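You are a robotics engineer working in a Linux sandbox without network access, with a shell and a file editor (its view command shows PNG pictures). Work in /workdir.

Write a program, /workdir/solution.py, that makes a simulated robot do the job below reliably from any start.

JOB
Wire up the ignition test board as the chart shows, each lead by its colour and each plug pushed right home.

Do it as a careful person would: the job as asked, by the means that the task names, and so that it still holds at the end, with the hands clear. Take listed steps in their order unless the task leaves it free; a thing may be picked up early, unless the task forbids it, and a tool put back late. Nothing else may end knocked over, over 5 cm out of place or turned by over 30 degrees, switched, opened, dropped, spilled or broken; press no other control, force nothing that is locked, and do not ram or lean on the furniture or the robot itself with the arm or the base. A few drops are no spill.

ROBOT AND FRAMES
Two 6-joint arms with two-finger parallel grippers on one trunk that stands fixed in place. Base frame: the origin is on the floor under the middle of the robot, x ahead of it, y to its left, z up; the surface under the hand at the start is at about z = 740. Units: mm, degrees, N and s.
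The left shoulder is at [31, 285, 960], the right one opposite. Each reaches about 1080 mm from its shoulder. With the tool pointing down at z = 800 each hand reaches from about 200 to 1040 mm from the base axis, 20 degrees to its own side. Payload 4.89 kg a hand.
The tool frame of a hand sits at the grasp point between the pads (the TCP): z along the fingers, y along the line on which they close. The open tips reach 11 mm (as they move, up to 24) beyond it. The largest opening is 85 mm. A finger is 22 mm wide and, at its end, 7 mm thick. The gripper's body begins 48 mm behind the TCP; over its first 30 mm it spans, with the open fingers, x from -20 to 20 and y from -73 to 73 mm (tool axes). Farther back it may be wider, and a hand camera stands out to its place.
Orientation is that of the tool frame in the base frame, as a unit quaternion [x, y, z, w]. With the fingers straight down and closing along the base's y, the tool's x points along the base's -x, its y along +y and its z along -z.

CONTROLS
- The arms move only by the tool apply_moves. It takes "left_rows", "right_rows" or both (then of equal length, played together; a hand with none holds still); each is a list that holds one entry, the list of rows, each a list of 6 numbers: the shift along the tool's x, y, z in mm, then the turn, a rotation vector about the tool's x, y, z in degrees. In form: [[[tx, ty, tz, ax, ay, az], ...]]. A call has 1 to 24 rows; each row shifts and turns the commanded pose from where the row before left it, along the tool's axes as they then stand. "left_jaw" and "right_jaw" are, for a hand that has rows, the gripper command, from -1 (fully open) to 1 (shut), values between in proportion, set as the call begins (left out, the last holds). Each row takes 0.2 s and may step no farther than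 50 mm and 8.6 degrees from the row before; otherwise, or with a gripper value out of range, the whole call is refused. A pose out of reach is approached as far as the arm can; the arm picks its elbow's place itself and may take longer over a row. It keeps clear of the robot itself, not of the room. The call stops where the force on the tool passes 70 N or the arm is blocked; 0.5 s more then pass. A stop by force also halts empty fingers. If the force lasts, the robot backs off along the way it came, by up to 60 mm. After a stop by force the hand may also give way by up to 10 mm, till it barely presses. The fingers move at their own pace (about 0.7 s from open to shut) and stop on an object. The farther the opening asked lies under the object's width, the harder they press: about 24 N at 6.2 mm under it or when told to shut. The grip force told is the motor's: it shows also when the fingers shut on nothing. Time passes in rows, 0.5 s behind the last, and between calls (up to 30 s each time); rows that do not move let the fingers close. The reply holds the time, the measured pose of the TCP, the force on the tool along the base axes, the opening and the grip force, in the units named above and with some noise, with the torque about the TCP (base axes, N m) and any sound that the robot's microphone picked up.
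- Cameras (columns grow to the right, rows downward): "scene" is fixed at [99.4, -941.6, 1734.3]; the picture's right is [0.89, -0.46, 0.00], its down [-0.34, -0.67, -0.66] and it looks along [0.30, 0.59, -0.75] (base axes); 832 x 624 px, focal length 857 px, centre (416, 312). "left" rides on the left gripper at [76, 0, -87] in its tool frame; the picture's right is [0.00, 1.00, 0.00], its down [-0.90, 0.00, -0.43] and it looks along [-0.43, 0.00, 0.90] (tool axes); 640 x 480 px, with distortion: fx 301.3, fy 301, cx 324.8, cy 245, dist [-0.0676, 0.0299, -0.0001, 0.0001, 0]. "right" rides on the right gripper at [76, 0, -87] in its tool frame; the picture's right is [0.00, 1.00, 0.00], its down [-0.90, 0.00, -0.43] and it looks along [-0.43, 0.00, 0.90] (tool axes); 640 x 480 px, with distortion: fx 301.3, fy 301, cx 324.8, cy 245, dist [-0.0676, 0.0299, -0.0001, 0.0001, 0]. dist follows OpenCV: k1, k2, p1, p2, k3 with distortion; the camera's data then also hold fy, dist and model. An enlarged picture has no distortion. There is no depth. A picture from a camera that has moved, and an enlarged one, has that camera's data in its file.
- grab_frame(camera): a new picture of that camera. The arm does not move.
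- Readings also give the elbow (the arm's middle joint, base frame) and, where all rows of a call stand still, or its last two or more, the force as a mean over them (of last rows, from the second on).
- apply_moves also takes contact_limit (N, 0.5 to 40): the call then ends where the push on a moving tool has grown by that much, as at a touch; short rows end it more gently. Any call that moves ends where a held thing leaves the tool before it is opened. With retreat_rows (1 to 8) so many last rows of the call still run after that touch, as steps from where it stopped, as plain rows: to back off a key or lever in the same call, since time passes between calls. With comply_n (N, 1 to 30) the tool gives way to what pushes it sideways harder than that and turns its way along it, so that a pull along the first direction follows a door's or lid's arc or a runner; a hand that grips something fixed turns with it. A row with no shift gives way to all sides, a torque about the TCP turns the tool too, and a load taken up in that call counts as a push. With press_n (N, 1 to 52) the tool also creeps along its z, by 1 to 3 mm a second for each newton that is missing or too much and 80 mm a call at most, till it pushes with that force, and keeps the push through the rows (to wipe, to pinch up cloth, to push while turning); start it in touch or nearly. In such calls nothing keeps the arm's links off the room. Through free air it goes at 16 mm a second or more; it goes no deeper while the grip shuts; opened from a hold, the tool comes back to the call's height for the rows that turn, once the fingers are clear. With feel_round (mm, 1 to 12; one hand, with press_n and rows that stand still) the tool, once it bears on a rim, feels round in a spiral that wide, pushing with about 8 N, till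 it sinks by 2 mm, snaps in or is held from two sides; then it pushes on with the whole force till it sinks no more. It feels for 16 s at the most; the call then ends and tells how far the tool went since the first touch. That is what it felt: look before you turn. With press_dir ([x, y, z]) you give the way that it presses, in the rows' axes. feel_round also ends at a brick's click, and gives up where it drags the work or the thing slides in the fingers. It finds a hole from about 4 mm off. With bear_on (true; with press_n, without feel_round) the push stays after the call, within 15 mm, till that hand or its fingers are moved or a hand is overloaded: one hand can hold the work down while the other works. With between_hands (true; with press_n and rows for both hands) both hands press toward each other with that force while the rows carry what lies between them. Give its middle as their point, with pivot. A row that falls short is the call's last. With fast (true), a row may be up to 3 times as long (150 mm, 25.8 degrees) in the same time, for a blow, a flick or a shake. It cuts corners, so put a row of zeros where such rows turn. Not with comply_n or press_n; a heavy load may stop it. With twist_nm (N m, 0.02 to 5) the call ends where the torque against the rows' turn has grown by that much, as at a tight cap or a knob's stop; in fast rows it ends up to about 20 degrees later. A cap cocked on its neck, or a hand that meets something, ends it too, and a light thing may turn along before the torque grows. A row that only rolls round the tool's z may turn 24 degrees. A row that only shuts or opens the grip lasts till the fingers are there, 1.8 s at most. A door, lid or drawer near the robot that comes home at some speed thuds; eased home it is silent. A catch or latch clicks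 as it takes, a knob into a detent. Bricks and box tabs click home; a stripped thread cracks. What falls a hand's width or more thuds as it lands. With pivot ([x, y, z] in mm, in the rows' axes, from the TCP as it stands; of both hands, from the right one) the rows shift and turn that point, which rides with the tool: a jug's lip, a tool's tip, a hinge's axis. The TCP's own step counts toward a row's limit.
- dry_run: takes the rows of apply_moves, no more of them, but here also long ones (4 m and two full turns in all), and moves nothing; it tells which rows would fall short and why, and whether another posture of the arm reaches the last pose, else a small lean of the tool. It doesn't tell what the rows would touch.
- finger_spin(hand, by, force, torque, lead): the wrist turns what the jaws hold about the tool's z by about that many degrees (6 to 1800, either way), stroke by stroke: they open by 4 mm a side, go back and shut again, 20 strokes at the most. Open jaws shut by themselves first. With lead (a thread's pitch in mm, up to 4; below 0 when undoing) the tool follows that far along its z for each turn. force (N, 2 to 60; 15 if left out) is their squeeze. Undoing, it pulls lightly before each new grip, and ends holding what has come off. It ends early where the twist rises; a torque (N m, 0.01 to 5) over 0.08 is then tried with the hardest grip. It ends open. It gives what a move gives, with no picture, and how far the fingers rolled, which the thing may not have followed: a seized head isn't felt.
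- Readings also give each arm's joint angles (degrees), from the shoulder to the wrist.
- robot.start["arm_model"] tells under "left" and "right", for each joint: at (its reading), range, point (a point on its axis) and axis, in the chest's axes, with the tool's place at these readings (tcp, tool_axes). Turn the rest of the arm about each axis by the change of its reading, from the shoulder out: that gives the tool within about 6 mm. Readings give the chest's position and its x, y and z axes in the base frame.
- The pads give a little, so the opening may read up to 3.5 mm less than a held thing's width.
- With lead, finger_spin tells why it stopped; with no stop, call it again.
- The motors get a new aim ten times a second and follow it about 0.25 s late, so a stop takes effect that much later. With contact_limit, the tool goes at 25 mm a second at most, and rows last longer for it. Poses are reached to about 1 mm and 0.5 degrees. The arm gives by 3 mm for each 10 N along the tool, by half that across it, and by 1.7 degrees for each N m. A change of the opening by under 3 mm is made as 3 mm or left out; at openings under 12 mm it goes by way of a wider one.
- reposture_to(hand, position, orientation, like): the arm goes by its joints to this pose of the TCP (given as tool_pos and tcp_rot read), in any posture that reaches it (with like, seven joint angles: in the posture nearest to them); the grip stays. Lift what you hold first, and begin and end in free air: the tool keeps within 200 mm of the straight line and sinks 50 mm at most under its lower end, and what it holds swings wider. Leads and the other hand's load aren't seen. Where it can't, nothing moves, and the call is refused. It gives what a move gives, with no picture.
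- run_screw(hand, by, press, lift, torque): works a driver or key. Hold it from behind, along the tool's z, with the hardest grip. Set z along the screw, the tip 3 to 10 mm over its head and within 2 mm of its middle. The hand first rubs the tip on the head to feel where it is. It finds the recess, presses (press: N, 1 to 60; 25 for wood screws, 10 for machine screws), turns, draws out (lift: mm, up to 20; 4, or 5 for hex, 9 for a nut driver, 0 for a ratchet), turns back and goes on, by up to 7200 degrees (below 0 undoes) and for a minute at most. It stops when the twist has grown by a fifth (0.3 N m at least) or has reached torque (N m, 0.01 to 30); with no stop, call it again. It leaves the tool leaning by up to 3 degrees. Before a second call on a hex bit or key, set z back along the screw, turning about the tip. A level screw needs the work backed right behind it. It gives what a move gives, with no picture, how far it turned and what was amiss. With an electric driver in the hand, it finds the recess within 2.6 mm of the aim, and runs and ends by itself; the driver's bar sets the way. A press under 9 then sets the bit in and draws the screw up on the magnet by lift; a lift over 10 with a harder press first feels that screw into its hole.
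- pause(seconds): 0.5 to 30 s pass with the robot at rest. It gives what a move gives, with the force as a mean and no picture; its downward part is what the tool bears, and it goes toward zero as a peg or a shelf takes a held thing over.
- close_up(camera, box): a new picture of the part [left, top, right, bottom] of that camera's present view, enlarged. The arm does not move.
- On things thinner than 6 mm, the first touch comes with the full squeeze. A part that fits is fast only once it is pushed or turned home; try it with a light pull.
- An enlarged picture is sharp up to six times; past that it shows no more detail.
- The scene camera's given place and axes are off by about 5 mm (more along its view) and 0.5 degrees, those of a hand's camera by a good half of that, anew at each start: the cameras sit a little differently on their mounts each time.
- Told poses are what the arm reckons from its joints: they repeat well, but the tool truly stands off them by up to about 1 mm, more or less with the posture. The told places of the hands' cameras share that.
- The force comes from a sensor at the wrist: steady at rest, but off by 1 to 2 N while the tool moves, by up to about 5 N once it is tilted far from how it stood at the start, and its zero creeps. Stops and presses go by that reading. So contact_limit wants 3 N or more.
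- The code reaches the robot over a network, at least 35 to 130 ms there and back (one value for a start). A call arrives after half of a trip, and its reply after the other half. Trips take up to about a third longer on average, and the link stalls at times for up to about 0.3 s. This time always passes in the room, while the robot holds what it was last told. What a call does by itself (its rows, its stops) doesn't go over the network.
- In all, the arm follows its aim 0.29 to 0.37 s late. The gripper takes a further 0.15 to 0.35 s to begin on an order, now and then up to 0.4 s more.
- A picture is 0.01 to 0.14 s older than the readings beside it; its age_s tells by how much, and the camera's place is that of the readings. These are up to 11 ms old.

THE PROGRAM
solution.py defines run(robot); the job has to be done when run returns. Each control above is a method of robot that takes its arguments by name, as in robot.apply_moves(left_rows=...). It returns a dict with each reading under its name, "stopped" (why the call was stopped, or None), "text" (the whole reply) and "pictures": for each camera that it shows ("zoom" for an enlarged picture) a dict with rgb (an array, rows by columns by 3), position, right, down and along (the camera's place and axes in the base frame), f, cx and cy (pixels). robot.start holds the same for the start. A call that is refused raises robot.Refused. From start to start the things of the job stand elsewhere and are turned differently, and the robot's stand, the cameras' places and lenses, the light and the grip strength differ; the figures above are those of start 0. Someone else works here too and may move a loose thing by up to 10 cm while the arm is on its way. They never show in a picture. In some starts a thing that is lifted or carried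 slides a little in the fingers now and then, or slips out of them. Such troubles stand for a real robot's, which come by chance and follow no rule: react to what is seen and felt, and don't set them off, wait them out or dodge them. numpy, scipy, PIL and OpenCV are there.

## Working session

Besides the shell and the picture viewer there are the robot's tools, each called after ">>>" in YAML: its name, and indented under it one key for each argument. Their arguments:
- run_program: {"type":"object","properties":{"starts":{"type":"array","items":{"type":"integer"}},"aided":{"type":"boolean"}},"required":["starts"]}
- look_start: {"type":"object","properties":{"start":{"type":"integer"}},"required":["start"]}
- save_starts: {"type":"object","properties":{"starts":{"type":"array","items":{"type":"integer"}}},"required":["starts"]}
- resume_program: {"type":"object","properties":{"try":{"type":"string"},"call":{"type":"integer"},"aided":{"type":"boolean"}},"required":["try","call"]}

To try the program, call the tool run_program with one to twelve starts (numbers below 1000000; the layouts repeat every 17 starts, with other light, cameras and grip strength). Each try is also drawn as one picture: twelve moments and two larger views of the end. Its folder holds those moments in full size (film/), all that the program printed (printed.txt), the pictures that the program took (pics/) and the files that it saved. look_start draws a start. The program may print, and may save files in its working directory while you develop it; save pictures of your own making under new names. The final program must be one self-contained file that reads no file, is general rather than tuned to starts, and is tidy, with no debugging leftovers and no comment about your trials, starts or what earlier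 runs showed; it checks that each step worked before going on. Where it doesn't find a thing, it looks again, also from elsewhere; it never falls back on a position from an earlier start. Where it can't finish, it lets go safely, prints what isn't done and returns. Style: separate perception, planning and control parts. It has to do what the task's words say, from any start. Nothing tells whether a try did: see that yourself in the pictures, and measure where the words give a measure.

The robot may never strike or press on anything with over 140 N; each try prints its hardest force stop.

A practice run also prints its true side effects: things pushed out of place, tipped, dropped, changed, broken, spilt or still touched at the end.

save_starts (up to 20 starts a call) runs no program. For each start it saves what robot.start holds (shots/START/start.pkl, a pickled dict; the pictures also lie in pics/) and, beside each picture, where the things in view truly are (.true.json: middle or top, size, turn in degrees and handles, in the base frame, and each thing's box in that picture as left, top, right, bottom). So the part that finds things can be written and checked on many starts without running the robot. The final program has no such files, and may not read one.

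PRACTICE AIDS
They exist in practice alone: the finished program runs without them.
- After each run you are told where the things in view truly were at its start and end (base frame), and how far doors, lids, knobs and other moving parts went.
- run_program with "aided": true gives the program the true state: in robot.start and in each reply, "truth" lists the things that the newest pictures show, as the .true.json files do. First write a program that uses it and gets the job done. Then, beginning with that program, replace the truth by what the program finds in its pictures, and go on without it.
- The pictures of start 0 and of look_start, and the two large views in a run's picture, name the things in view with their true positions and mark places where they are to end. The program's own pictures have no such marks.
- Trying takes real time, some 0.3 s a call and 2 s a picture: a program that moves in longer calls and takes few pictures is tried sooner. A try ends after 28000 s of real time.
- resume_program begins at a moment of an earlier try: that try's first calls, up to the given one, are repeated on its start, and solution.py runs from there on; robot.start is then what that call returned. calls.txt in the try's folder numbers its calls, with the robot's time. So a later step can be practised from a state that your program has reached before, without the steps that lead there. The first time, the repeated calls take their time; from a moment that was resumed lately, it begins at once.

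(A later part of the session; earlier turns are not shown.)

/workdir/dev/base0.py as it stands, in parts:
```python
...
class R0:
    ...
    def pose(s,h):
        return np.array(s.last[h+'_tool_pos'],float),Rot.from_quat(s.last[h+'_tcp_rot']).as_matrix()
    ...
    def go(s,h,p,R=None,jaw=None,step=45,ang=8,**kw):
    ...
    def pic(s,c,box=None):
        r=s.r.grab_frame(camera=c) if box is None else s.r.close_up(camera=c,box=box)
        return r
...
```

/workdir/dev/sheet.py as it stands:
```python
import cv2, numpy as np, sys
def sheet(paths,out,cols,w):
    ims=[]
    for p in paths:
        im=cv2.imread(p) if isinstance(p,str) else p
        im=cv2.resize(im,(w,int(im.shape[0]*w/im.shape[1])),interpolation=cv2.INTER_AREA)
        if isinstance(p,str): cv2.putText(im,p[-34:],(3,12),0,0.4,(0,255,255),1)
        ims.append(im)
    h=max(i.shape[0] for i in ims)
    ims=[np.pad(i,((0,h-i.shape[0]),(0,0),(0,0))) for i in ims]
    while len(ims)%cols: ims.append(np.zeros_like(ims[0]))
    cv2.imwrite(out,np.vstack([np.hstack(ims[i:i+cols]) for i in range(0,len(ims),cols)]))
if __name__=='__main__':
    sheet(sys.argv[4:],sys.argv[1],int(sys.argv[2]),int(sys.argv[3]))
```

>>> run_program:
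  starts: [0]
  aided: true

```text
start 0: the program ran to its end; ended at 53 s after 64 calls; force stops 0; side effects: none; picture: runs/004_start0/film.png
truly, at the start (base frame, mm): yellow lead middle [470.0, 137.0, 742.0]; yellow plug middle [470.0, 297.0, 746.0], turned 180.0 degrees; yellow plug middle [469.0, -23.0, 746.0], turned 180.0 degrees; black lead middle [412.0, 112.0, 742.0]; black plug middle [420.0, 271.0, 746.0], turned 177.0 degrees; black plug middle [404.0, -48.0, 746.0], turned 177.0 degrees; blue lead middle [359.0, 59.0, 742.0]; blue plug middle [379.0, 218.0, 746.0], turned 173.0 degrees; blue plug middle [340.0, -99.0, 746.0], turned 173.0 degrees; green lead middle [447.0, -297.0, 742.0]; green plug middle [466.0, -138.0, 746.0], turned 173.0 degrees; green plug middle [428.0, -456.0, 746.0], turned 173.0 degrees; red lead middle [396.0, -298.0, 742.0]; red plug middle [416.0, -139.0, 746.0], turned 173.0 degrees; red plug middle [375.0, -456.0, 746.0], turned 173.0 degrees; wiring chart middle [818.0, -119.0, 873.0], turned -94.0 degrees
truly, at the end (base frame, mm): yellow lead middle [589.0, 222.0, 776.0]; yellow plug middle [461.0, 306.0, 747.0], turned -108.0 degrees; yellow plug middle [639.0, 114.0, 784.0], turned -40.0 degrees; black lead middle [412.0, 112.0, 742.0]; black plug middle [420.0, 271.0, 746.0], turned 177.0 degrees; black plug middle [404.0, -48.0, 746.0], turned 177.0 degrees; blue lead middle [359.0, 59.0, 742.0]; blue plug middle [379.0, 218.0, 746.0], turned 173.0 degrees; blue plug middle [340.0, -99.0, 746.0], turned 173.0 degrees; green lead middle [447.0, -297.0, 742.0]; green plug middle [466.0, -138.0, 746.0], turned 173.0 degrees; green plug middle [428.0, -456.0, 746.0], turned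 173.0 degrees; red lead middle [396.0, -298.0, 742.0]; red plug middle [416.0, -139.0, 746.0], turned 173.0 degrees; red plug middle [375.0, -456.0, 746.0], turned 173.0 degrees; wiring chart middle [818.0, -119.0, 873.0], turned -94.0 degrees
746.0], 'size': [12.0, 12.0, 36.0], 'yaw': -108.0, 'tilt': 90, 'foot_top_z': [740.0, 753.0]}
    {'name': 'yellow plug', 'centre': [583.0, 164.0, 802.0], 'size': [12.0, 12.0, 36.0], 'yaw': -179.0, 'tilt': 0, 'foot_top_z': [784.0, 820.0]}
left t 42.8 pos [565.6 164.7 816. ] err [0.1 0.1 7.9] 1.12 F [-1.5, 2.4, 22.0] open 12.5 24.0 stop None [] [18.1, 33.5, 0.0, 132.1, 205.3, 101.7, 14.0]
-13 [-1.6, 2.5, 21.6] [-0.03, -0.05, -0.07] []
left t 44.8 pos [565.5 164.7 813.6] err [0.  0.1 7.5] 1.12 F [-1.9, 2.2, 21.8] open 12.5 23.4 stop None [] [18.1, 33.9, 0.0, 132.1, 205.7, 101.6, 14.0]
-15 [-1.8, 2.4, 21.9] [-0.06, -0.03, -0.1] []
left t 46.8 pos [565.6 164.7 811.2] err [0.1 0.1 7.1] 1.14 F [-1.7, 2.4, 22.1] open 12.5 24.0 stop None [] [18.1, 34.4, 0.0, 132.1, 206.1, 101.6, 14.0]
-17 [-1.9, 2.4, 21.6] [-0.05, -0.07, -0.07] []
left t 48.7 pos [565.9 164.7 810.1] err [0.4 0.1 8. ] 1.14 F [-1.9, 2.2, 22.2] open 12.5 23.9 stop None [] [18.1, 34.6, 0.0, 132.0, 206.3, 101.6, 14.0]
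-19 [-1.9, 2.4, 22.0] [-0.02, -0.04, -0.06] []
    {'name': 'yellow plug', 'centre': [463.0, 300.0, 746.0], 'size': [12.0, 12.0, 36.0], 'yaw': -108.0, 'tilt': 90, 'foot_top_z': [740.0, 753.0]}
    {'name': 'yellow plug', 'centre': [583.0, 164.0, 802.0], 'size': [12.0, 12.0, 36.0], 'yaw': -179.0, 'tilt': 0, 'foot_top_z': [784.0, 820.0]}
    {'name': 'yellow plug', 'centre': [463.0, 300.0, 746.0], 'size': [12.0, 12.0, 36.0], 'yaw': -108.0, 'tilt': 90, 'foot_top_z': [740.0, 753.0]}
    {'name': 'yellow plug', 'centre': [583.0, 164.0, 802.0], 'size': [12.0, 12.0, 36.0], 'yaw': -179.0, 'tilt': 0, 'foot_top_z': [784.0, 820.0]}
left t 51.8 pos [565.8 164.8 810.1] err [0.3 0.2 8. ] 1.22 F [-0.8, 1.1, 3.8] open 23.0 0.0 stop None [] [18.2, 34.6, 0.0, 132.1, 206.4, 101.7, 14.0]
left t 52.9 pos [526.6 164.5 847.2] err [-0.3 -0.1 -0.8] 0.18 F [-0.6, 1.2, 3.2] open 23.0 0.1 stop None [] [19.9, 25.4, 0.0, 137.0, 200.8, 102.5, 15.6]
    {'name': 'yellow plug', 'centre': [461.0, 306.0, 747.0], 'size': [12.0, 12.0, 36.0], 'yaw': -108.0, 'tilt': 79, 'foot_top_z': [735.0, 759.0]}
    {'name': 'yellow plug', 'centre': [639.0, 114.0, 784.0], 'size': [12.0, 12.0, 36.0], 'yaw': -40.0, 'tilt': 90, 'foot_top_z': [776.0, 793.0]}
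    {'name': 'yellow plug', 'centre': [461.0, 306.0, 747.0], 'size': [12.0, 12.0, 36.0], 'yaw': -108.0, 'tilt': 79, 'foot_top_z': [735.0, 759.0]}
    {'name': 'yellow plug', 'centre': [639.0, 114.0, 784.0], 'size': [12.0, 12.0, 36.0], 'yaw': -40.0, 'tilt': 90, 'foot_top_z': [776.0, 793.0]}
```

```bash
cd /workdir; cut -c1-230 runs/004_start0/printed.txt | grep -v "463.0, 300"; P=runs/004_start0/pics; python3 dev/sheet.py dev/s1.png 5 400 $(ls $P/*.png | tail -n +4 | head -20)
```

```text
right t 1.3 pos [ 519.4 -330.4 1050.5] err [-0.6 -0.4  0.5] 0.23 F [-0.2, 0.9, -1.1] open 85.0 0.0 stop None [] [-5.7, -4.5, 0.0, 107.9, 103.5, 89.8, -5.7]
left t 4.7 pos [468.7  -1.  883.9] err [-0.3 -0.3  0. ] 0.17 F [-0.9, -0.8, -0.2] open 27.7 0.2 stop None [] [13.4, 22.4, 0.0, 127.9, 165.7, 41.7, 110.3]
left t 6.0 pos [468.8  -0.8 771.8] err [-0.2 -0.1 -0.1] 0.17 F [-0.7, -0.2, 0.1] open 27.7 0.1 stop None [] [13.4, 40.3, 0.0, 127.7, 183.4, 41.7, 110.3]
    {'name': 'yellow plug', 'centre': [470.0, 297.0, 746.0], 'size': [12.0, 12.0, 36.0], 'yaw': 180.0, 'tilt': 90, 'foot_top_z': [740.0, 752.0]}
    {'name': 'yellow plug', 'centre': [469.0, -23.0, 746.0], 'size': [12.0, 12.0, 36.0], 'yaw': 180.0, 'tilt': 90, 'foot_top_z': [740.0, 752.0]}
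left t 9.0 pos [4.689e+02 1.000e-01 7.635e+02] err [-0.1  0.8  4.6] 0.1 F [-0.9, -0.4, 0.6] open 27.7 0.2 stop stopped in row 11 (left hand): the force on the tool changed by as much as was asked; the commanded pose now lies on th
touch [-0.1         0.78559707 -0.35339151]
[-1.2, -0.3, 0.2]
left t 10.9 pos [4.688e+02 1.000e-01 7.646e+02] err [-0.1  0.  -0.4] 0.09 F [-1.1, -0.4, 0.1] open 27.7 0.0 stop None [] [13.3, 41.5, 0.0, 127.6, 184.4, 41.8, 110.2]
left t 12.4 pos [4.688e+02 1.000e-01 7.646e+02] err [-0.1  0.  -0.4] 0.09 F [-1.1, -0.3, 0.0] open 12.5 23.7 stop None [] [13.3, 41.5, 0.0, 127.6, 184.4, 41.8, 110.2]
left t 13.3 pos [4.688e+02 1.000e-01 7.646e+02] err [-0.1  0.  -0.4] 0.09 F [-1.2, -0.4, 0.1] open 12.5 23.9 stop None [] [13.3, 41.5, 0.0, 127.6, 184.4, 41.8, 110.2]
tip in tool [12.133615   -0.1584437  43.45066493]
    {'name': 'yellow plug', 'centre': [470.0, 297.0, 746.0], 'size': [12.0, 12.0, 36.0], 'yaw': 180.0, 'tilt': 90, 'foot_top_z': [740.0, 752.0]}
    {'name': 'yellow plug', 'centre': [469.0, -23.0, 746.0], 'size': [12.0, 12.0, 36.0], 'yaw': 2.0, 'tilt': 90, 'foot_top_z': [740.0, 753.0]}
left t 14.6 pos [469.3   0.  845.1] err [ 0.4 -0.1  0.1] 0.09 F [-1.1, -0.1, -0.5] open 12.5 23.6 stop None [] [13.3, 28.3, 0.0, 128.5, 172.0, 41.8, 110.2]
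    {'name': 'yellow plug', 'centre': [470.0, 283.0, 746.0], 'size': [12.0, 12.0, 36.0], 'yaw': -170.0, 'tilt': 90, 'foot_top_z': [740.0, 752.0]}
    {'name': 'yellow plug', 'centre': [469.0, -23.0, 827.0], 'size': [12.0, 12.0, 36.0], 'yaw': 2.0, 'tilt': 90, 'foot_top_z': [820.0, 833.0]}
left t 18.5 pos [534.8 164.6 881.5] err [-0.7  0.   0.4] 0.12 F [-0.7, 0.9, 3.4] open 12.5 23.7 stop None [] [19.4, 19.6, 0.0, 135.5, 193.6, 102.2, 15.1]
left t 19.6 pos [565.5 164.6 828.4] err [ 0.   0.  -0.7] 0.26 F [-1.2, 1.2, 3.6] open 12.5 24.5 stop None [] [18.0, 30.6, 0.0, 132.0, 201.3, 101.2, 13.9]
left t 20.5 pos [565.4 164.7 828.5] err [-0.1  0.1 -0.6] 0.26 F [-1.0, 1.1, 3.5] open 12.5 23.3 stop None [] [18.0, 30.6, 0.0, 132.1, 201.3, 101.3, 14.0]
    {'name': 'yellow plug', 'centre': [465.0, 299.0, 746.0], 'size': [12.0, 12.0, 36.0], 'yaw': -112.0, 'tilt': 90, 'foot_top_z': [740.0, 753.0]}
    {'name': 'yellow plug', 'centre': [584.0, 164.0, 807.0], 'size': [12.0, 12.0, 36.0], 'yaw': -180.0, 'tilt': 0, 'foot_top_z': [788.0, 825.0]}
right t 24.0 pos [583.5 -30.2 930.3] err [-0.5 -0.2  0.3] 0.21 F [-1.0, 0.2, -1.0] open 85.0 0.1 stop None [] [12.3, 21.7, 0.0, 106.2, 136.2, 56.0, -75.1]
right t 25.3 pos [583.8  40.7 870.1] err [-0.2  0.7  0.1] 0.33 F [-1.0, 0.8, -0.7] open 85.0 0.1 stop None [] [19.0, 31.7, 0.0, 102.7, 147.0, 57.3, -67.3]
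    {'name': 'yellow plug', 'centre': [465.0, 299.0, 746.0], 'size': [12.0, 12.0, 36.0], 'yaw': -113.0, 'tilt': 90, 'foot_top_z': [740.0, 753.0]}
    {'name': 'yellow plug', 'centre': [583.0, 165.0, 807.0], 'size': [12.0, 12.0, 36.0], 'yaw': -180.0, 'tilt': 0, 'foot_top_z': [789.0, 825.0]}
left t 26.4 pos [565.3 164.9 824. ] err [-0.2  0.3 -0.1] 0.26 F [0.0, 0.9, 4.4] open 12.5 23.6 stop None [] [18.0, 31.4, 0.0, 132.1, 202.2, 101.3, 14.0]
3 [0.2, 1.0, 5.4] [-0.06, 0.28, -0.1] []
left t 28.5 pos [565.1 164.9 823.9] err [-0.4  0.3  1.8] 0.27 F [-0.3, 1.0, 8.9] open 12.5 24.0 stop None [] [18.0, 31.6, 0.0, 132.1, 202.6, 101.4, 14.0]
1 [-0.4, 1.1, 8.8] [-0.03, 0.28, -0.08] []
left t 30.4 pos [564.9 164.9 823.8] err [-0.6  0.3  3.7] 0.51 F [-0.9, 1.6, 13.1] open 12.5 24.0 stop None [] [18.1, 31.7, 0.0, 132.2, 203.1, 101.5, 14.0]
-1 [-1.1, 1.4, 13.3] [-0.01, 0.17, -0.07] []
left t 32.4 pos [565.3 164.7 823.6] err [-0.2  0.1  5.5] 0.86 F [-0.5, 2.2, 17.5] open 12.5 23.7 stop None [] [18.1, 32.0, 0.0, 132.2, 203.6, 101.6, 14.0]
-3 [-0.4, 1.9, 17.7] [-0.05, 0.05, -0.11] []
    {'name': 'yellow plug', 'centre': [464.0, 299.0, 746.0], 'size': [12.0, 12.0, 36.0], 'yaw': -110.0, 'tilt': 90, 'foot_top_z': [740.0, 753.0]}
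    {'name': 'yellow plug', 'centre': [584.0, 164.0, 802.0], 'size': [12.0, 12.0, 36.0], 'yaw': -180.0, 'tilt': 1, 'foot_top_z': [784.0, 820.0]}
left t 34.7 pos [565.5 164.7 823.4] err [0.  0.1 7.3] 1.12 F [-1.0, 2.6, 21.9] open 12.5 23.4 stop None [] [18.2, 32.2, 0.0, 132.2, 204.1, 101.7, 14.0]
-5 [-0.7, 2.5, 21.9] [-0.06, 0.02, -0.11] []
left t 36.7 pos [565.6 164.6 822. ] err [0.1 0.  7.9] 1.12 F [-0.7, 2.6, 21.2] open 12.5 23.8 stop None [] [18.2, 32.5, 0.0, 132.2, 204.3, 101.7, 14.0]
-7 [-0.9, 2.8, 21.3] [-0.06, -0.06, -0.11] []
left t 38.7 pos [566.  164.6 819.7] err [0.5 0.  7.6] 1.12 F [-0.8, 2.5, 21.8] open 12.5 23.7 stop None [] [18.1, 32.9, 0.0, 132.1, 204.7, 101.7, 14.0]
-9 [-0.8, 2.5, 21.7] [-0.04, -0.03, -0.09] []
left t 40.7 pos [565.5 164.9 817.3] err [0.  0.3 7.2] 1.0 F [-1.9, 2.0, 21.6] open 12.5 23.9 stop None [] [18.1, 33.3, 0.0, 132.2, 205.0, 101.6, 14.0]
-11 [-2.2, 2.2, 21.4] [-0.04, -0.02, -0.07] []
    {'name': 'yellow plug', 'centre': [583.0, 164.0, 802.0], 'size': [12.0, 12.0, 36.0], 'yaw': -179.0, 'tilt': 0, 'foot_top_z': [784.0, 820.0]}
left t 42.8 pos [565.6 164.7 816. ] err [0.1 0.1 7.9] 1.12 F [-1.5, 2.4, 22.0] open 12.5 24.0 stop None [] [18.1, 33.5, 0.0, 132.1, 205.3, 101.7, 14.0]
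-13 [-1.6, 2.5, 21.6] [-0.03, -0.05, -0.07] []
left t 44.8 pos [565.5 164.7 813.6] err [0.  0.1 7.5] 1.12 F [-1.9, 2.2, 21.8] open 12.5 23.4 stop None [] [18.1, 33.9, 0.0, 132.1, 205.7, 101.6, 14.0]
-15 [-1.8, 2.4, 21.9] [-0.06, -0.03, -0.1] []
left t 46.8 pos [565.6 164.7 811.2] err [0.1 0.1 7.1] 1.14 F [-1.7, 2.4, 22.1] open 12.5 24.0 stop None [] [18.1, 34.4, 0.0, 132.1, 206.1, 101.6, 14.0]
-17 [-1.9, 2.4, 21.6] [-0.05, -0.07, -0.07] []
left t 48.7 pos [565.9 164.7 810.1] err [0.4 0.1 8. ] 1.14 F [-1.9, 2.2, 22.2] open 12.5 23.9 stop None [] [18.1, 34.6, 0.0, 132.0, 206.3, 101.6, 14.0]
-19 [-1.9, 2.4, 22.0] [-0.02, -0.04, -0.06] []
    {'name': 'yellow plug', 'centre': [583.0, 164.0, 802.0], 'size': [12.0, 12.0, 36.0], 'yaw': -179.0, 'tilt': 0, 'foot_top_z': [784.0, 820.0]}
    {'name': 'yellow plug', 'centre': [583.0, 164.0, 802.0], 'size': [12.0, 12.0, 36.0], 'yaw': -179.0, 'tilt': 0, 'foot_top_z': [784.0, 820.0]}
left t 51.8 pos [565.8 164.8 810.1] err [0.3 0.2 8. ] 1.22 F [-0.8, 1.1, 3.8] open 23.0 0.0 stop None [] [18.2, 34.6, 0.0, 132.1, 206.4, 101.7, 14.0]
left t 52.9 pos [526.6 164.5 847.2] err [-0.3 -0.1 -0.8] 0.18 F [-0.6, 1.2, 3.2] open 23.0 0.1 stop None [] [19.9, 25.4, 0.0, 137.0, 200.8, 102.5, 15.6]
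    {'name': 'yellow plug', 'centre': [461.0, 306.0, 747.0], 'size': [12.0, 12.0, 36.0], 'yaw': -108.0, 'tilt': 79, 'foot_top_z': [735.0, 759.0]}
    {'name': 'yellow plug', 'centre': [639.0, 114.0, 784.0], 'size': [12.0, 12.0, 36.0], 'yaw': -40.0, 'tilt': 90, 'foot_top_z': [776.0, 793.0]}
    {'name': 'yellow plug', 'centre': [461.0, 306.0, 747.0], 'size': [12.0, 12.0, 36.0], 'yaw': -108.0, 'tilt': 79, 'foot_top_z': [735.0, 759.0]}
    {'name': 'yellow plug', 'centre': [639.0, 114.0, 784.0], 'size': [12.0, 12.0, 36.0], 'yaw': -40.0, 'tilt': 90, 'foot_top_z': [776.0, 793.0]}
```

View /workdir/dev/s1.png

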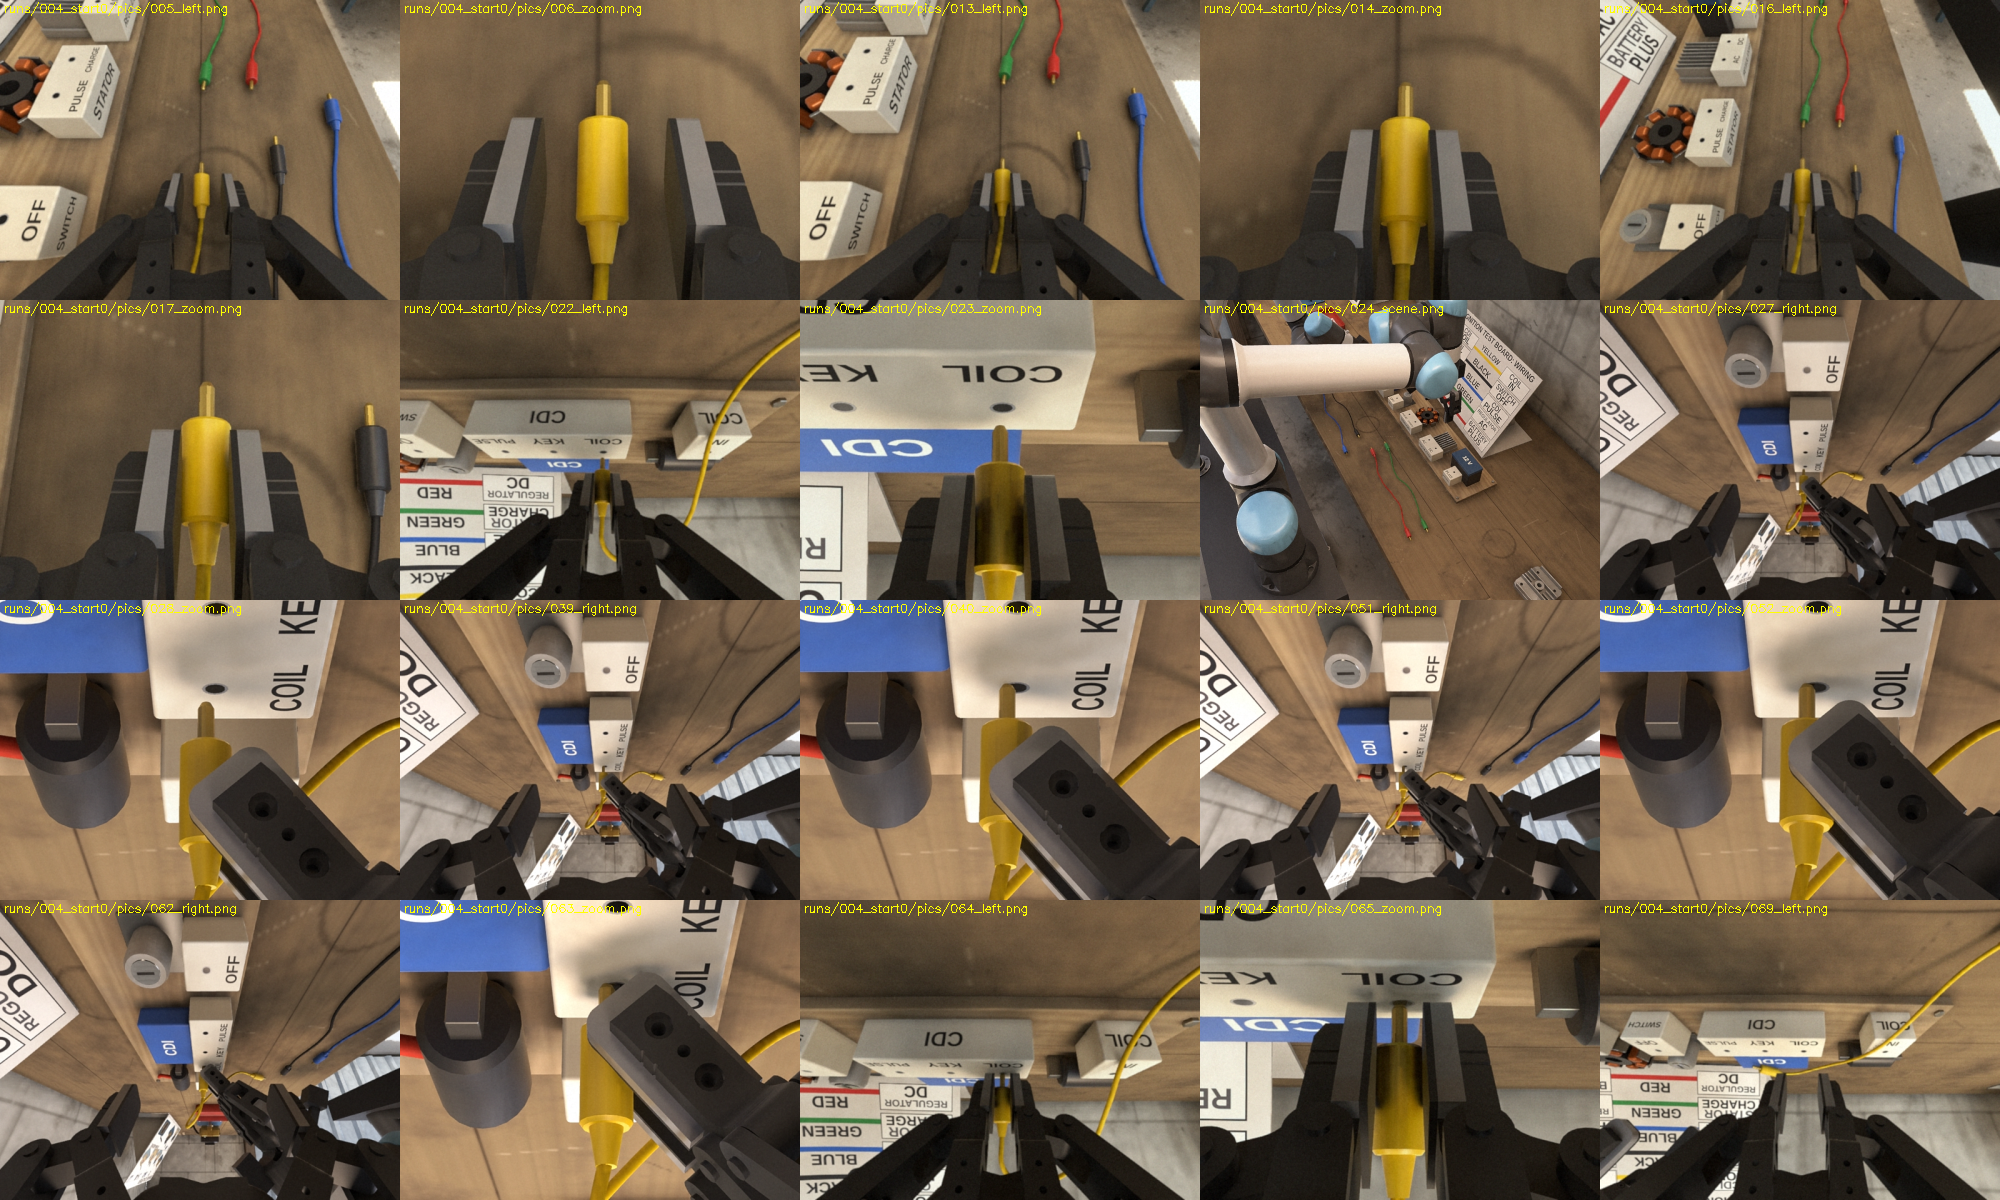

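```bash
cd /workdir; sed -n 20,30p runs/004_start0/calls.txt; cat dev/base0.py - > solution.py <<'E'
def look(b,h,P,half=22):
    p,R=b.pose(h); pos=p+R@[76,0,-87]; A=R@np.array([[0,1,0],[-.903,0,-.43],[-.43,0,.903]]).T
    q=(np.array(P,float)-pos)@A
    u,v=324.8+301*q[0]/q[2],245+301*q[1]/q[2]; w=max(40,half*301/q[2])
    r=b.pic(h,[int(u-w*4/3),int(v-w),int(u+w*4/3),int(v+w)])
    for t in r.get('truth',[]):
        if t['name']=='yellow plug' and t['centre'][2]>760: print('   ',t)
def run(robot):
    b=R0(robot); Z=np.array([0,0,1.]); a=50
    R2=np.c_[-np.sin(np.radians(a))*np.array([1,0,0])-np.cos(np.radians(a))*Z,[0,1,0],np.cos(np.radians(a))*np.array([1,0,0])-np.sin(np.radians(a))*Z]
    tip=np.array([12.13,-0.16,43.45])
    b.cmd['left']=(np.array([584.1,164.4,788])-R2@tip,R2)
    S=np.array([581.8,164.8,784])
    for off in ([1.5,0,0],[0,1.5,0],[-1.5,0,0],[1,0,0],[0,1,0],[0,0,0]):
        b.go('left',S+off+[0,0,2]-R2@tip,R2)
        t=S+off+[0,0,-3]-R2@tip
        r=b.go('left',t,R2,contact_limit=4,step=1)
        print('OFF',off,'tipz',(np.array(r['left_tool_pos'])+R2@tip).round(1))
        look(b,'left',S+[0,0,10]);look(b,'right',S+[0,0,10])
        b.go('left',S+off+[0,0,2]-R2@tip,R2)
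    for z in (0,-2,-4,-6,-8,-10,-12,-14,-16,-18):
        r=b.go('left',S+[0,0,z]-R2@tip,R2)
        print([l for l in r['text'].split('\n') if not l.startswith(('left','right','chest','time'))])
        r=robot.pause(seconds=0.5); print(z,r['left_ft_force'],r['left_moment'],(np.array(r['left_tool_pos'])+R2@tip).round(1))
        if z in(-6,-12,-18): look(b,'right',S+[0,0,10]);look(b,'left',S+[0,0,10])
    b.go('left',b.cmd['left'][0]+[0,0,5],R2)
    b.go('left',b.cmd['left'][0],R2,jaw=0.45)
    b.go('left',b.cmd['left'][0]-60*R2[:,2],R2)
    look(b,'left',S+[0,0,15]);look(b,'right',S+[0,0,20]);b.pic('left');b.pic('right')
E
```

```text
20 20.6 s close_up
21 20.7 s grab_frame
22 24.0 s apply_moves
23 25.3 s apply_moves
24 25.4 s grab_frame
25 25.4 s close_up
26 26.4 s apply_moves
27 27.6 s pause
28 28.5 s apply_moves
29 29.6 s pause
30 30.4 s apply_moves
```

>>> resume_program:
  try: "004_start0"
  call: 23
  aided: true

```text
start 0: the program ran to its end; ended at 72 s after 63 calls; force stops 0; side effects: none; picture: runs/005_start0/film.png
truly, at the start (base frame, mm): yellow lead middle [470.0, 137.0, 742.0]; yellow plug middle [470.0, 297.0, 746.0], turned 180.0 degrees; yellow plug middle [469.0, -23.0, 746.0], turned 180.0 degrees; black lead middle [412.0, 112.0, 742.0]; black plug middle [420.0, 271.0, 746.0], turned 177.0 degrees; black plug middle [404.0, -48.0, 746.0], turned 177.0 degrees; blue lead middle [359.0, 59.0, 742.0]; blue plug middle [379.0, 218.0, 746.0], turned 173.0 degrees; blue plug middle [340.0, -99.0, 746.0], turned 173.0 degrees; green lead middle [447.0, -297.0, 742.0]; green plug middle [466.0, -138.0, 746.0], turned 173.0 degrees; green plug middle [428.0, -456.0, 746.0], turned 173.0 degrees; red lead middle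 [396.0, -298.0, 742.0]; red plug middle [416.0, -139.0, 746.0], turned 173.0 degrees; red plug middle [375.0, -456.0, 746.0], turned 173.0 degrees; wiring chart middle [818.0, -119.0, 873.0], turned -94.0 degrees
truly, at the end (base frame, mm): yellow lead middle [563.0, 232.0, 803.0]; yellow plug middle [456.0, 304.0, 746.0], turned 61.0 degrees; yellow plug middle [581.0, 165.0, 791.0], turned -179.0 degrees; black lead middle [412.0, 112.0, 742.0]; black plug middle [420.0, 271.0, 746.0], turned 177.0 degrees; black plug middle [404.0, -48.0, 746.0], turned 177.0 degrees; blue lead middle [359.0, 59.0, 742.0]; blue plug middle [379.0, 218.0, 746.0], turned 173.0 degrees; blue plug middle [340.0, -99.0, 746.0], turned 173.0 degrees; green lead middle [447.0, -297.0, 742.0]; green plug middle [466.0, -138.0, 746.0], turned 173.0 degrees; green plug middle [428.0, -456.0, 746.0], turned 173.0 degrees; red lead middle [396.0, -298.0, 742.0]; red plug middle [416.0, -139.0, 746.0], turned 173.0 degrees; red plug middle [375.0, -456.0, 746.0], turned 173.0 degrees; wiring chart middle [818.0, -119.0, 873.0], turned -94.0 degrees
]
[]
-8 [-0.4, 1.6, 9.3] [-0.07, 0.23, -0.11] [582.1 165.1 778. ]
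left t 59.5 pos [563.3 165.1 818.2] err [0.1 0.1 3.1] 0.53 F [-1.0, 2.3, 12.8] open 12.5 23.3 stop None [] [18.3, 32.4, 0.0, 132.1, 203.0, 102.0, 14.5]
[]
-10 [-0.9, 2.1, 12.7] [-0.08, 0.15, -0.12] [581.9 164.9 777. ]
left t 61.5 pos [563.3 165.2 817.5] err [0.1 0.2 4.4] 0.57 F [-0.7, 2.3, 15.4] open 12.5 24.1 stop None [] [18.4, 32.6, 0.0, 132.1, 203.4, 102.1, 14.5]
[]
-12 [-0.7, 2.3, 15.3] [-0.07, 0.11, -0.11] [581.9 165.  776.4]
    {'name': 'yellow plug', 'centre': [581.0, 165.0, 796.0], 'size': [12.0, 12.0, 36.0], 'yaw': -179.0, 'tilt': 1, 'foot_top_z': [778.0, 814.0]}
    {'name': 'yellow plug', 'centre': [581.0, 165.0, 796.0], 'size': [12.0, 12.0, 36.0], 'yaw': -179.0, 'tilt': 1, 'foot_top_z': [778.0, 814.0]}
left t 63.6 pos [563.2 165.  816.9] err [0.  0.  5.8] 0.64 F [-0.9, 2.3, 18.1] open 12.5 24.0 stop None [] [18.4, 32.8, 0.0, 132.2, 203.8, 102.1, 14.5]
[]
-14 [-0.7, 2.4, 18.1] [-0.07, 0.1, -0.12] [581.8 164.8 775.7]
left t 65.6 pos [563.2 164.9 812.9] err [ 0.  -0.1  3.8] 0.57 F [-1.7, 2.1, 13.9] open 12.5 23.9 stop None [] [18.4, 33.4, 0.0, 132.1, 204.2, 102.1, 14.6]
['heard: snap']
-16 [-1.2, 1.8, 13.3] [-0.04, 0.11, -0.07] [581.8 164.7 771.8]
left t 67.6 pos [563.1 164.9 812.9] err [-0.1 -0.1  5.8] 0.57 F [-1.6, 2.4, 15.8] open 12.5 23.7 stop None [] [18.4, 33.5, 0.0, 132.1, 204.4, 102.1, 14.6]
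[]
-18 [-1.7, 2.4, 15.6] [-0.05, 0.05, -0.08] [581.7 164.7 771.8]
    {'name': 'yellow plug', 'centre': [581.0, 165.0, 791.0], 'size': [12.0, 12.0, 36.0], 'yaw': -179.0, 'tilt': 1, 'foot_top_z': [773.0, 809.0]}
    {'name': 'yellow plug', 'centre': [581.0, 165.0, 791.0], 'size': [12.0, 12.0, 36.0], 'yaw': -179.0, 'tilt': 1, 'foot_top_z': [773.0, 809.0]}
left t 69.7 pos [563.2 165.  813. ] err [0.  0.  0.9] 0.53 F [0.1, 1.3, 7.4] open 12.5 24.0 stop None [] [18.3, 33.2, 0.0, 132.0, 203.6, 101.9, 14.6]
left t 71.0 pos [563.2 165.  811.6] err [ 0.   0.  -0.5] 0.53 F [-0.9, 1.1, 4.0] open 23.0 0.1 stop None [] [18.3, 33.4, 0.0, 132.0, 203.8, 101.9, 14.6]
left t 72.1 pos [524.5 165.3 858. ] err [-0.1  0.3 -0. ] 0.53 F [-0.4, 0.9, 3.6] open 23.0 0.0 stop None [] [20.1, 23.2, 0.0, 137.1, 198.3, 103.1, 16.0]
    {'name': 'yellow plug', 'centre': [581.0, 165.0, 791.0], 'size': [12.0, 12.0, 36.0], 'yaw': -179.0, 'tilt': 1, 'foot_top_z': [773.0, 809.0]}
    {'name': 'yellow plug', 'centre': [581.0, 165.0, 791.0], 'size': [12.0, 12.0, 36.0], 'yaw': -179.0, 'tilt': 1, 'foot_top_z': [773.0, 809.0]}
```

```bash
cd /workdir; cut -c1-150 runs/005_start0/printed.txt | grep -v "'name'" | grep -v '^\[\]' | head -48; P=runs/005_start0/pics; python3 dev/sheet.py dev/s1.png 6 330 $(ls $P/*.png | tail -n 22)
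```

```text
left t 26.2 pos [565.4 165.1 826.5] err [ 0.7  0.1 -0.6] 0.26 F [-0.6, 0.8, 3.8] open 12.5 24.0 stop None [] [18.0, 31.0, 0.0, 132.1, 201.6, 101.3, 14
left t 27.9 pos [565.2 164.8 824. ] err [ 0.5 -0.2  1.9] 0.27 F [-1.2, 0.9, 7.7] open 12.5 23.7 stop None [] [18.0, 31.5, 0.0, 132.1, 202.5, 101.4, 14
OFF [1.5, 0, 0] tipz [583.8 164.6 782.9]
left t 29.0 pos [565.3 164.9 826.7] err [ 0.6 -0.1 -0.4] 0.28 F [-1.0, 0.5, 3.4] open 12.5 23.5 stop None [] [18.0, 30.9, 0.0, 132.1, 201.5, 101.3, 14
left t 29.9 pos [563.8 166.6 826.8] err [ 0.6  0.1 -0.3] 0.26 F [-0.7, 0.9, 3.3] open 12.5 24.1 stop None [] [17.8, 30.8, 0.0, 132.4, 201.8, 101.1, 13
left t 31.8 pos [564.1 166.2 823.7] err [ 0.9 -0.3  1.6] 0.23 F [-1.0, 1.1, 3.5] open 12.5 23.6 stop stopped in row 5 (left hand): the force on the to
OFF [0, 1.5, 0] tipz [582.7 166.  782.6]
left t 32.9 pos [562.8 166.9 826.5] err [-0.4  0.4 -0.6] 0.4 F [-0.4, 1.3, 3.2] open 12.5 23.7 stop None [] [18.1, 30.9, 0.0, 132.5, 202.2, 101.7, 13.
left t 33.8 pos [560.8 165.6 827.3] err [-0.9  0.6  0.2] 0.4 F [-0.7, 1.1, 3.2] open 12.5 23.4 stop None [] [18.3, 30.7, 0.0, 132.6, 202.0, 101.9, 13.
left t 36.0 pos [561.1 165.5 823.7] err [-0.6  0.5  1.6] 0.35 F [-0.8, 0.8, 3.9] open 12.5 23.2 stop stopped in row 5 (left hand): the force on the to
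OFF [-1.5, 0, 0] tipz [579.7 165.3 782.6]
left t 37.1 pos [562.  165.  826.6] err [ 0.3  0.  -0.5] 0.28 F [-0.9, 0.9, 3.2] open 12.5 23.5 stop None [] [18.1, 30.7, 0.0, 132.5, 201.8, 101.3, 14
left t 38.0 pos [564.4 164.9 826.9] err [ 0.2 -0.1 -0.2] 0.26 F [-1.0, 0.9, 3.3] open 12.5 23.5 stop None [] [18.0, 30.8, 0.0, 132.2, 201.7, 101.3, 14
left t 39.9 pos [564.9 164.5 823.4] err [ 0.7 -0.5  1.3] 0.26 F [-0.8, 1.1, 3.8] open 12.5 23.7 stop stopped in row 5 (left hand): the force on the to
OFF [1, 0, 0] tipz [583.5 164.3 782.3]
left t 40.9 pos [564.2 165.1 826.9] err [ 0.   0.1 -0.2] 0.34 F [-0.7, 0.6, 3.1] open 12.5 23.8 stop None [] [18.2, 30.8, 0.0, 132.1, 201.5, 101.7, 14
left t 41.8 pos [563.2 165.6 827.1] err [ 0.  -0.4  0. ] 0.34 F [-0.5, 0.4, 3.0] open 12.5 23.9 stop None [] [18.2, 30.8, 0.0, 132.3, 201.6, 101.7, 14
left t 43.5 pos [563.4 165.4 823.1] err [ 0.2 -0.6  1. ] 0.37 F [0.1, 0.8, 4.5] open 12.5 23.8 stop None [] [18.2, 31.5, 0.0, 132.3, 202.4, 101.7, 14.
OFF [0, 1, 0] tipz [582.  165.2 782. ]
left t 44.6 pos [563.2 165.5 826.6] err [ 0.  -0.5 -0.5] 0.47 F [-1.2, 0.9, 3.5] open 12.5 24.0 stop None [] [18.2, 30.8, 0.0, 132.3, 201.5, 101.7, 14
left t 45.5 pos [563.3 165.4 826.9] err [ 0.1  0.4 -0.2] 0.34 F [-1.2, 0.9, 3.5] open 12.5 23.8 stop None [] [18.2, 30.8, 0.0, 132.3, 201.5, 101.7, 14
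left t 47.2 pos [563.4 165.4 822.7] err [0.2 0.4 0.6] 0.34 F [-0.9, 1.0, 5.0] open 12.5 23.7 stop None [] [18.2, 31.6, 0.0, 132.2, 202.4, 101.7, 14.5]
OFF [0, 0, 0] tipz [582.  165.2 781.6]
left t 48.5 pos [563.6 165.4 826.7] err [ 0.4  0.4 -0.4] 0.34 F [-0.6, 1.0, 3.1] open 12.5 24.0 stop None [] [18.2, 30.8, 0.0, 132.2, 201.6, 101.7, 14
left t 49.4 pos [563.4 165.4 825.2] err [0.2 0.4 0.1] 0.34 F [-1.1, 0.6, 3.7] open 12.5 23.8 stop None [] [18.2, 31.1, 0.0, 132.3, 201.9, 101.7, 14.5]
0 [-0.8, 0.6, 3.6] [-0.03, 0.27, -0.07] [581.9 165.2 784.1]
left t 51.3 pos [563.5 165.3 823. ] err [ 0.3  0.3 -0.1] 0.34 F [-0.5, 0.6, 3.8] open 12.5 23.4 stop None [] [18.2, 31.5, 0.0, 132.2, 202.3, 101.7, 14
-2 [-0.3, 0.6, 4.0] [-0.03, 0.21, -0.07] [582.  165.1 781.9]
left t 53.4 pos [563.7 165.3 822.2] err [0.5 0.3 1.1] 0.56 F [0.2, 0.9, 6.4] open 12.5 23.4 stop None [] [18.2, 31.6, 0.0, 132.1, 201.9, 101.9, 14.5]
-4 [0.0, 0.6, 6.9] [-0.06, 0.2, -0.09] [582.3 165.1 781.1]
left t 55.4 pos [563.6 165.3 820.7] err [0.4 0.3 1.6] 0.53 F [-0.9, 1.5, 9.4] open 12.5 23.5 stop None [] [18.3, 31.8, 0.0, 132.1, 202.3, 101.9, 14.5]
-6 [-0.4, 1.6, 9.3] [-0.08, 0.22, -0.11] [582.2 165.1 779.6]
left t 57.5 pos [563.5 165.3 819.1] err [0.3 0.3 2. ] 0.53 F [-0.5, 1.6, 9.4] open 12.5 23.6 stop None [] [18.3, 32.1, 0.0, 132.1, 202.6, 101.9, 14.5]
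-8 [-0.4, 1.6, 9.3] [-0.07, 0.23, -0.11] [582.1 165.1 778. ]
left t 59.5 pos [563.3 165.1 818.2] err [0.1 0.1 3.1] 0.53 F [-1.0, 2.3, 12.8] open 12.5 23.3 stop None [] [18.3, 32.4, 0.0, 132.1, 203.0, 102.0, 14.5
-10 [-0.9, 2.1, 12.7] [-0.08, 0.15, -0.12] [581.9 164.9 777. ]
left t 61.5 pos [563.3 165.2 817.5] err [0.1 0.2 4.4] 0.57 F [-0.7, 2.3, 15.4] open 12.5 24.1 stop None [] [18.4, 32.6, 0.0, 132.1, 203.4, 102.1, 14.5
-12 [-0.7, 2.3, 15.3] [-0.07, 0.11, -0.11] [581.9 165.  776.4]
left t 63.6 pos [563.2 165.  816.9] err [0.  0.  5.8] 0.64 F [-0.9, 2.3, 18.1] open 12.5 24.0 stop None [] [18.4, 32.8, 0.0, 132.2, 203.8, 102.1, 14.5
-14 [-0.7, 2.4, 18.1] [-0.07, 0.1, -0.12] [581.8 164.8 775.7]
left t 65.6 pos [563.2 164.9 812.9] err [ 0.  -0.1  3.8] 0.57 F [-1.7, 2.1, 13.9] open 12.5 23.9 stop None [] [18.4, 33.4, 0.0, 132.1, 204.2, 102.1, 1
['heard: snap']
-16 [-1.2, 1.8, 13.3] [-0.04, 0.11, -0.07] [581.8 164.7 771.8]
left t 67.6 pos [563.1 164.9 812.9] err [-0.1 -0.1  5.8] 0.57 F [-1.6, 2.4, 15.8] open 12.5 23.7 stop None [] [18.4, 33.5, 0.0, 132.1, 204.4, 102.1, 1
-18 [-1.7, 2.4, 15.6] [-0.05, 0.05, -0.08] [581.7 164.7 771.8]
left t 69.7 pos [563.2 165.  813. ] err [0.  0.  0.9] 0.53 F [0.1, 1.3, 7.4] open 12.5 24.0 stop None [] [18.3, 33.2, 0.0, 132.0, 203.6, 101.9, 14.6]
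left t 71.0 pos [563.2 165.  811.6] err [ 0.   0.  -0.5] 0.53 F [-0.9, 1.1, 4.0] open 23.0 0.1 stop None [] [18.3, 33.4, 0.0, 132.0, 203.8, 101.9, 14.
left t 72.1 pos [524.5 165.3 858. ] err [-0.1  0.3 -0. ] 0.53 F [-0.4, 0.9, 3.6] open 23.0 0.0 stop None [] [20.1, 23.2, 0.0, 137.1, 198.3, 103.1, 16.
```

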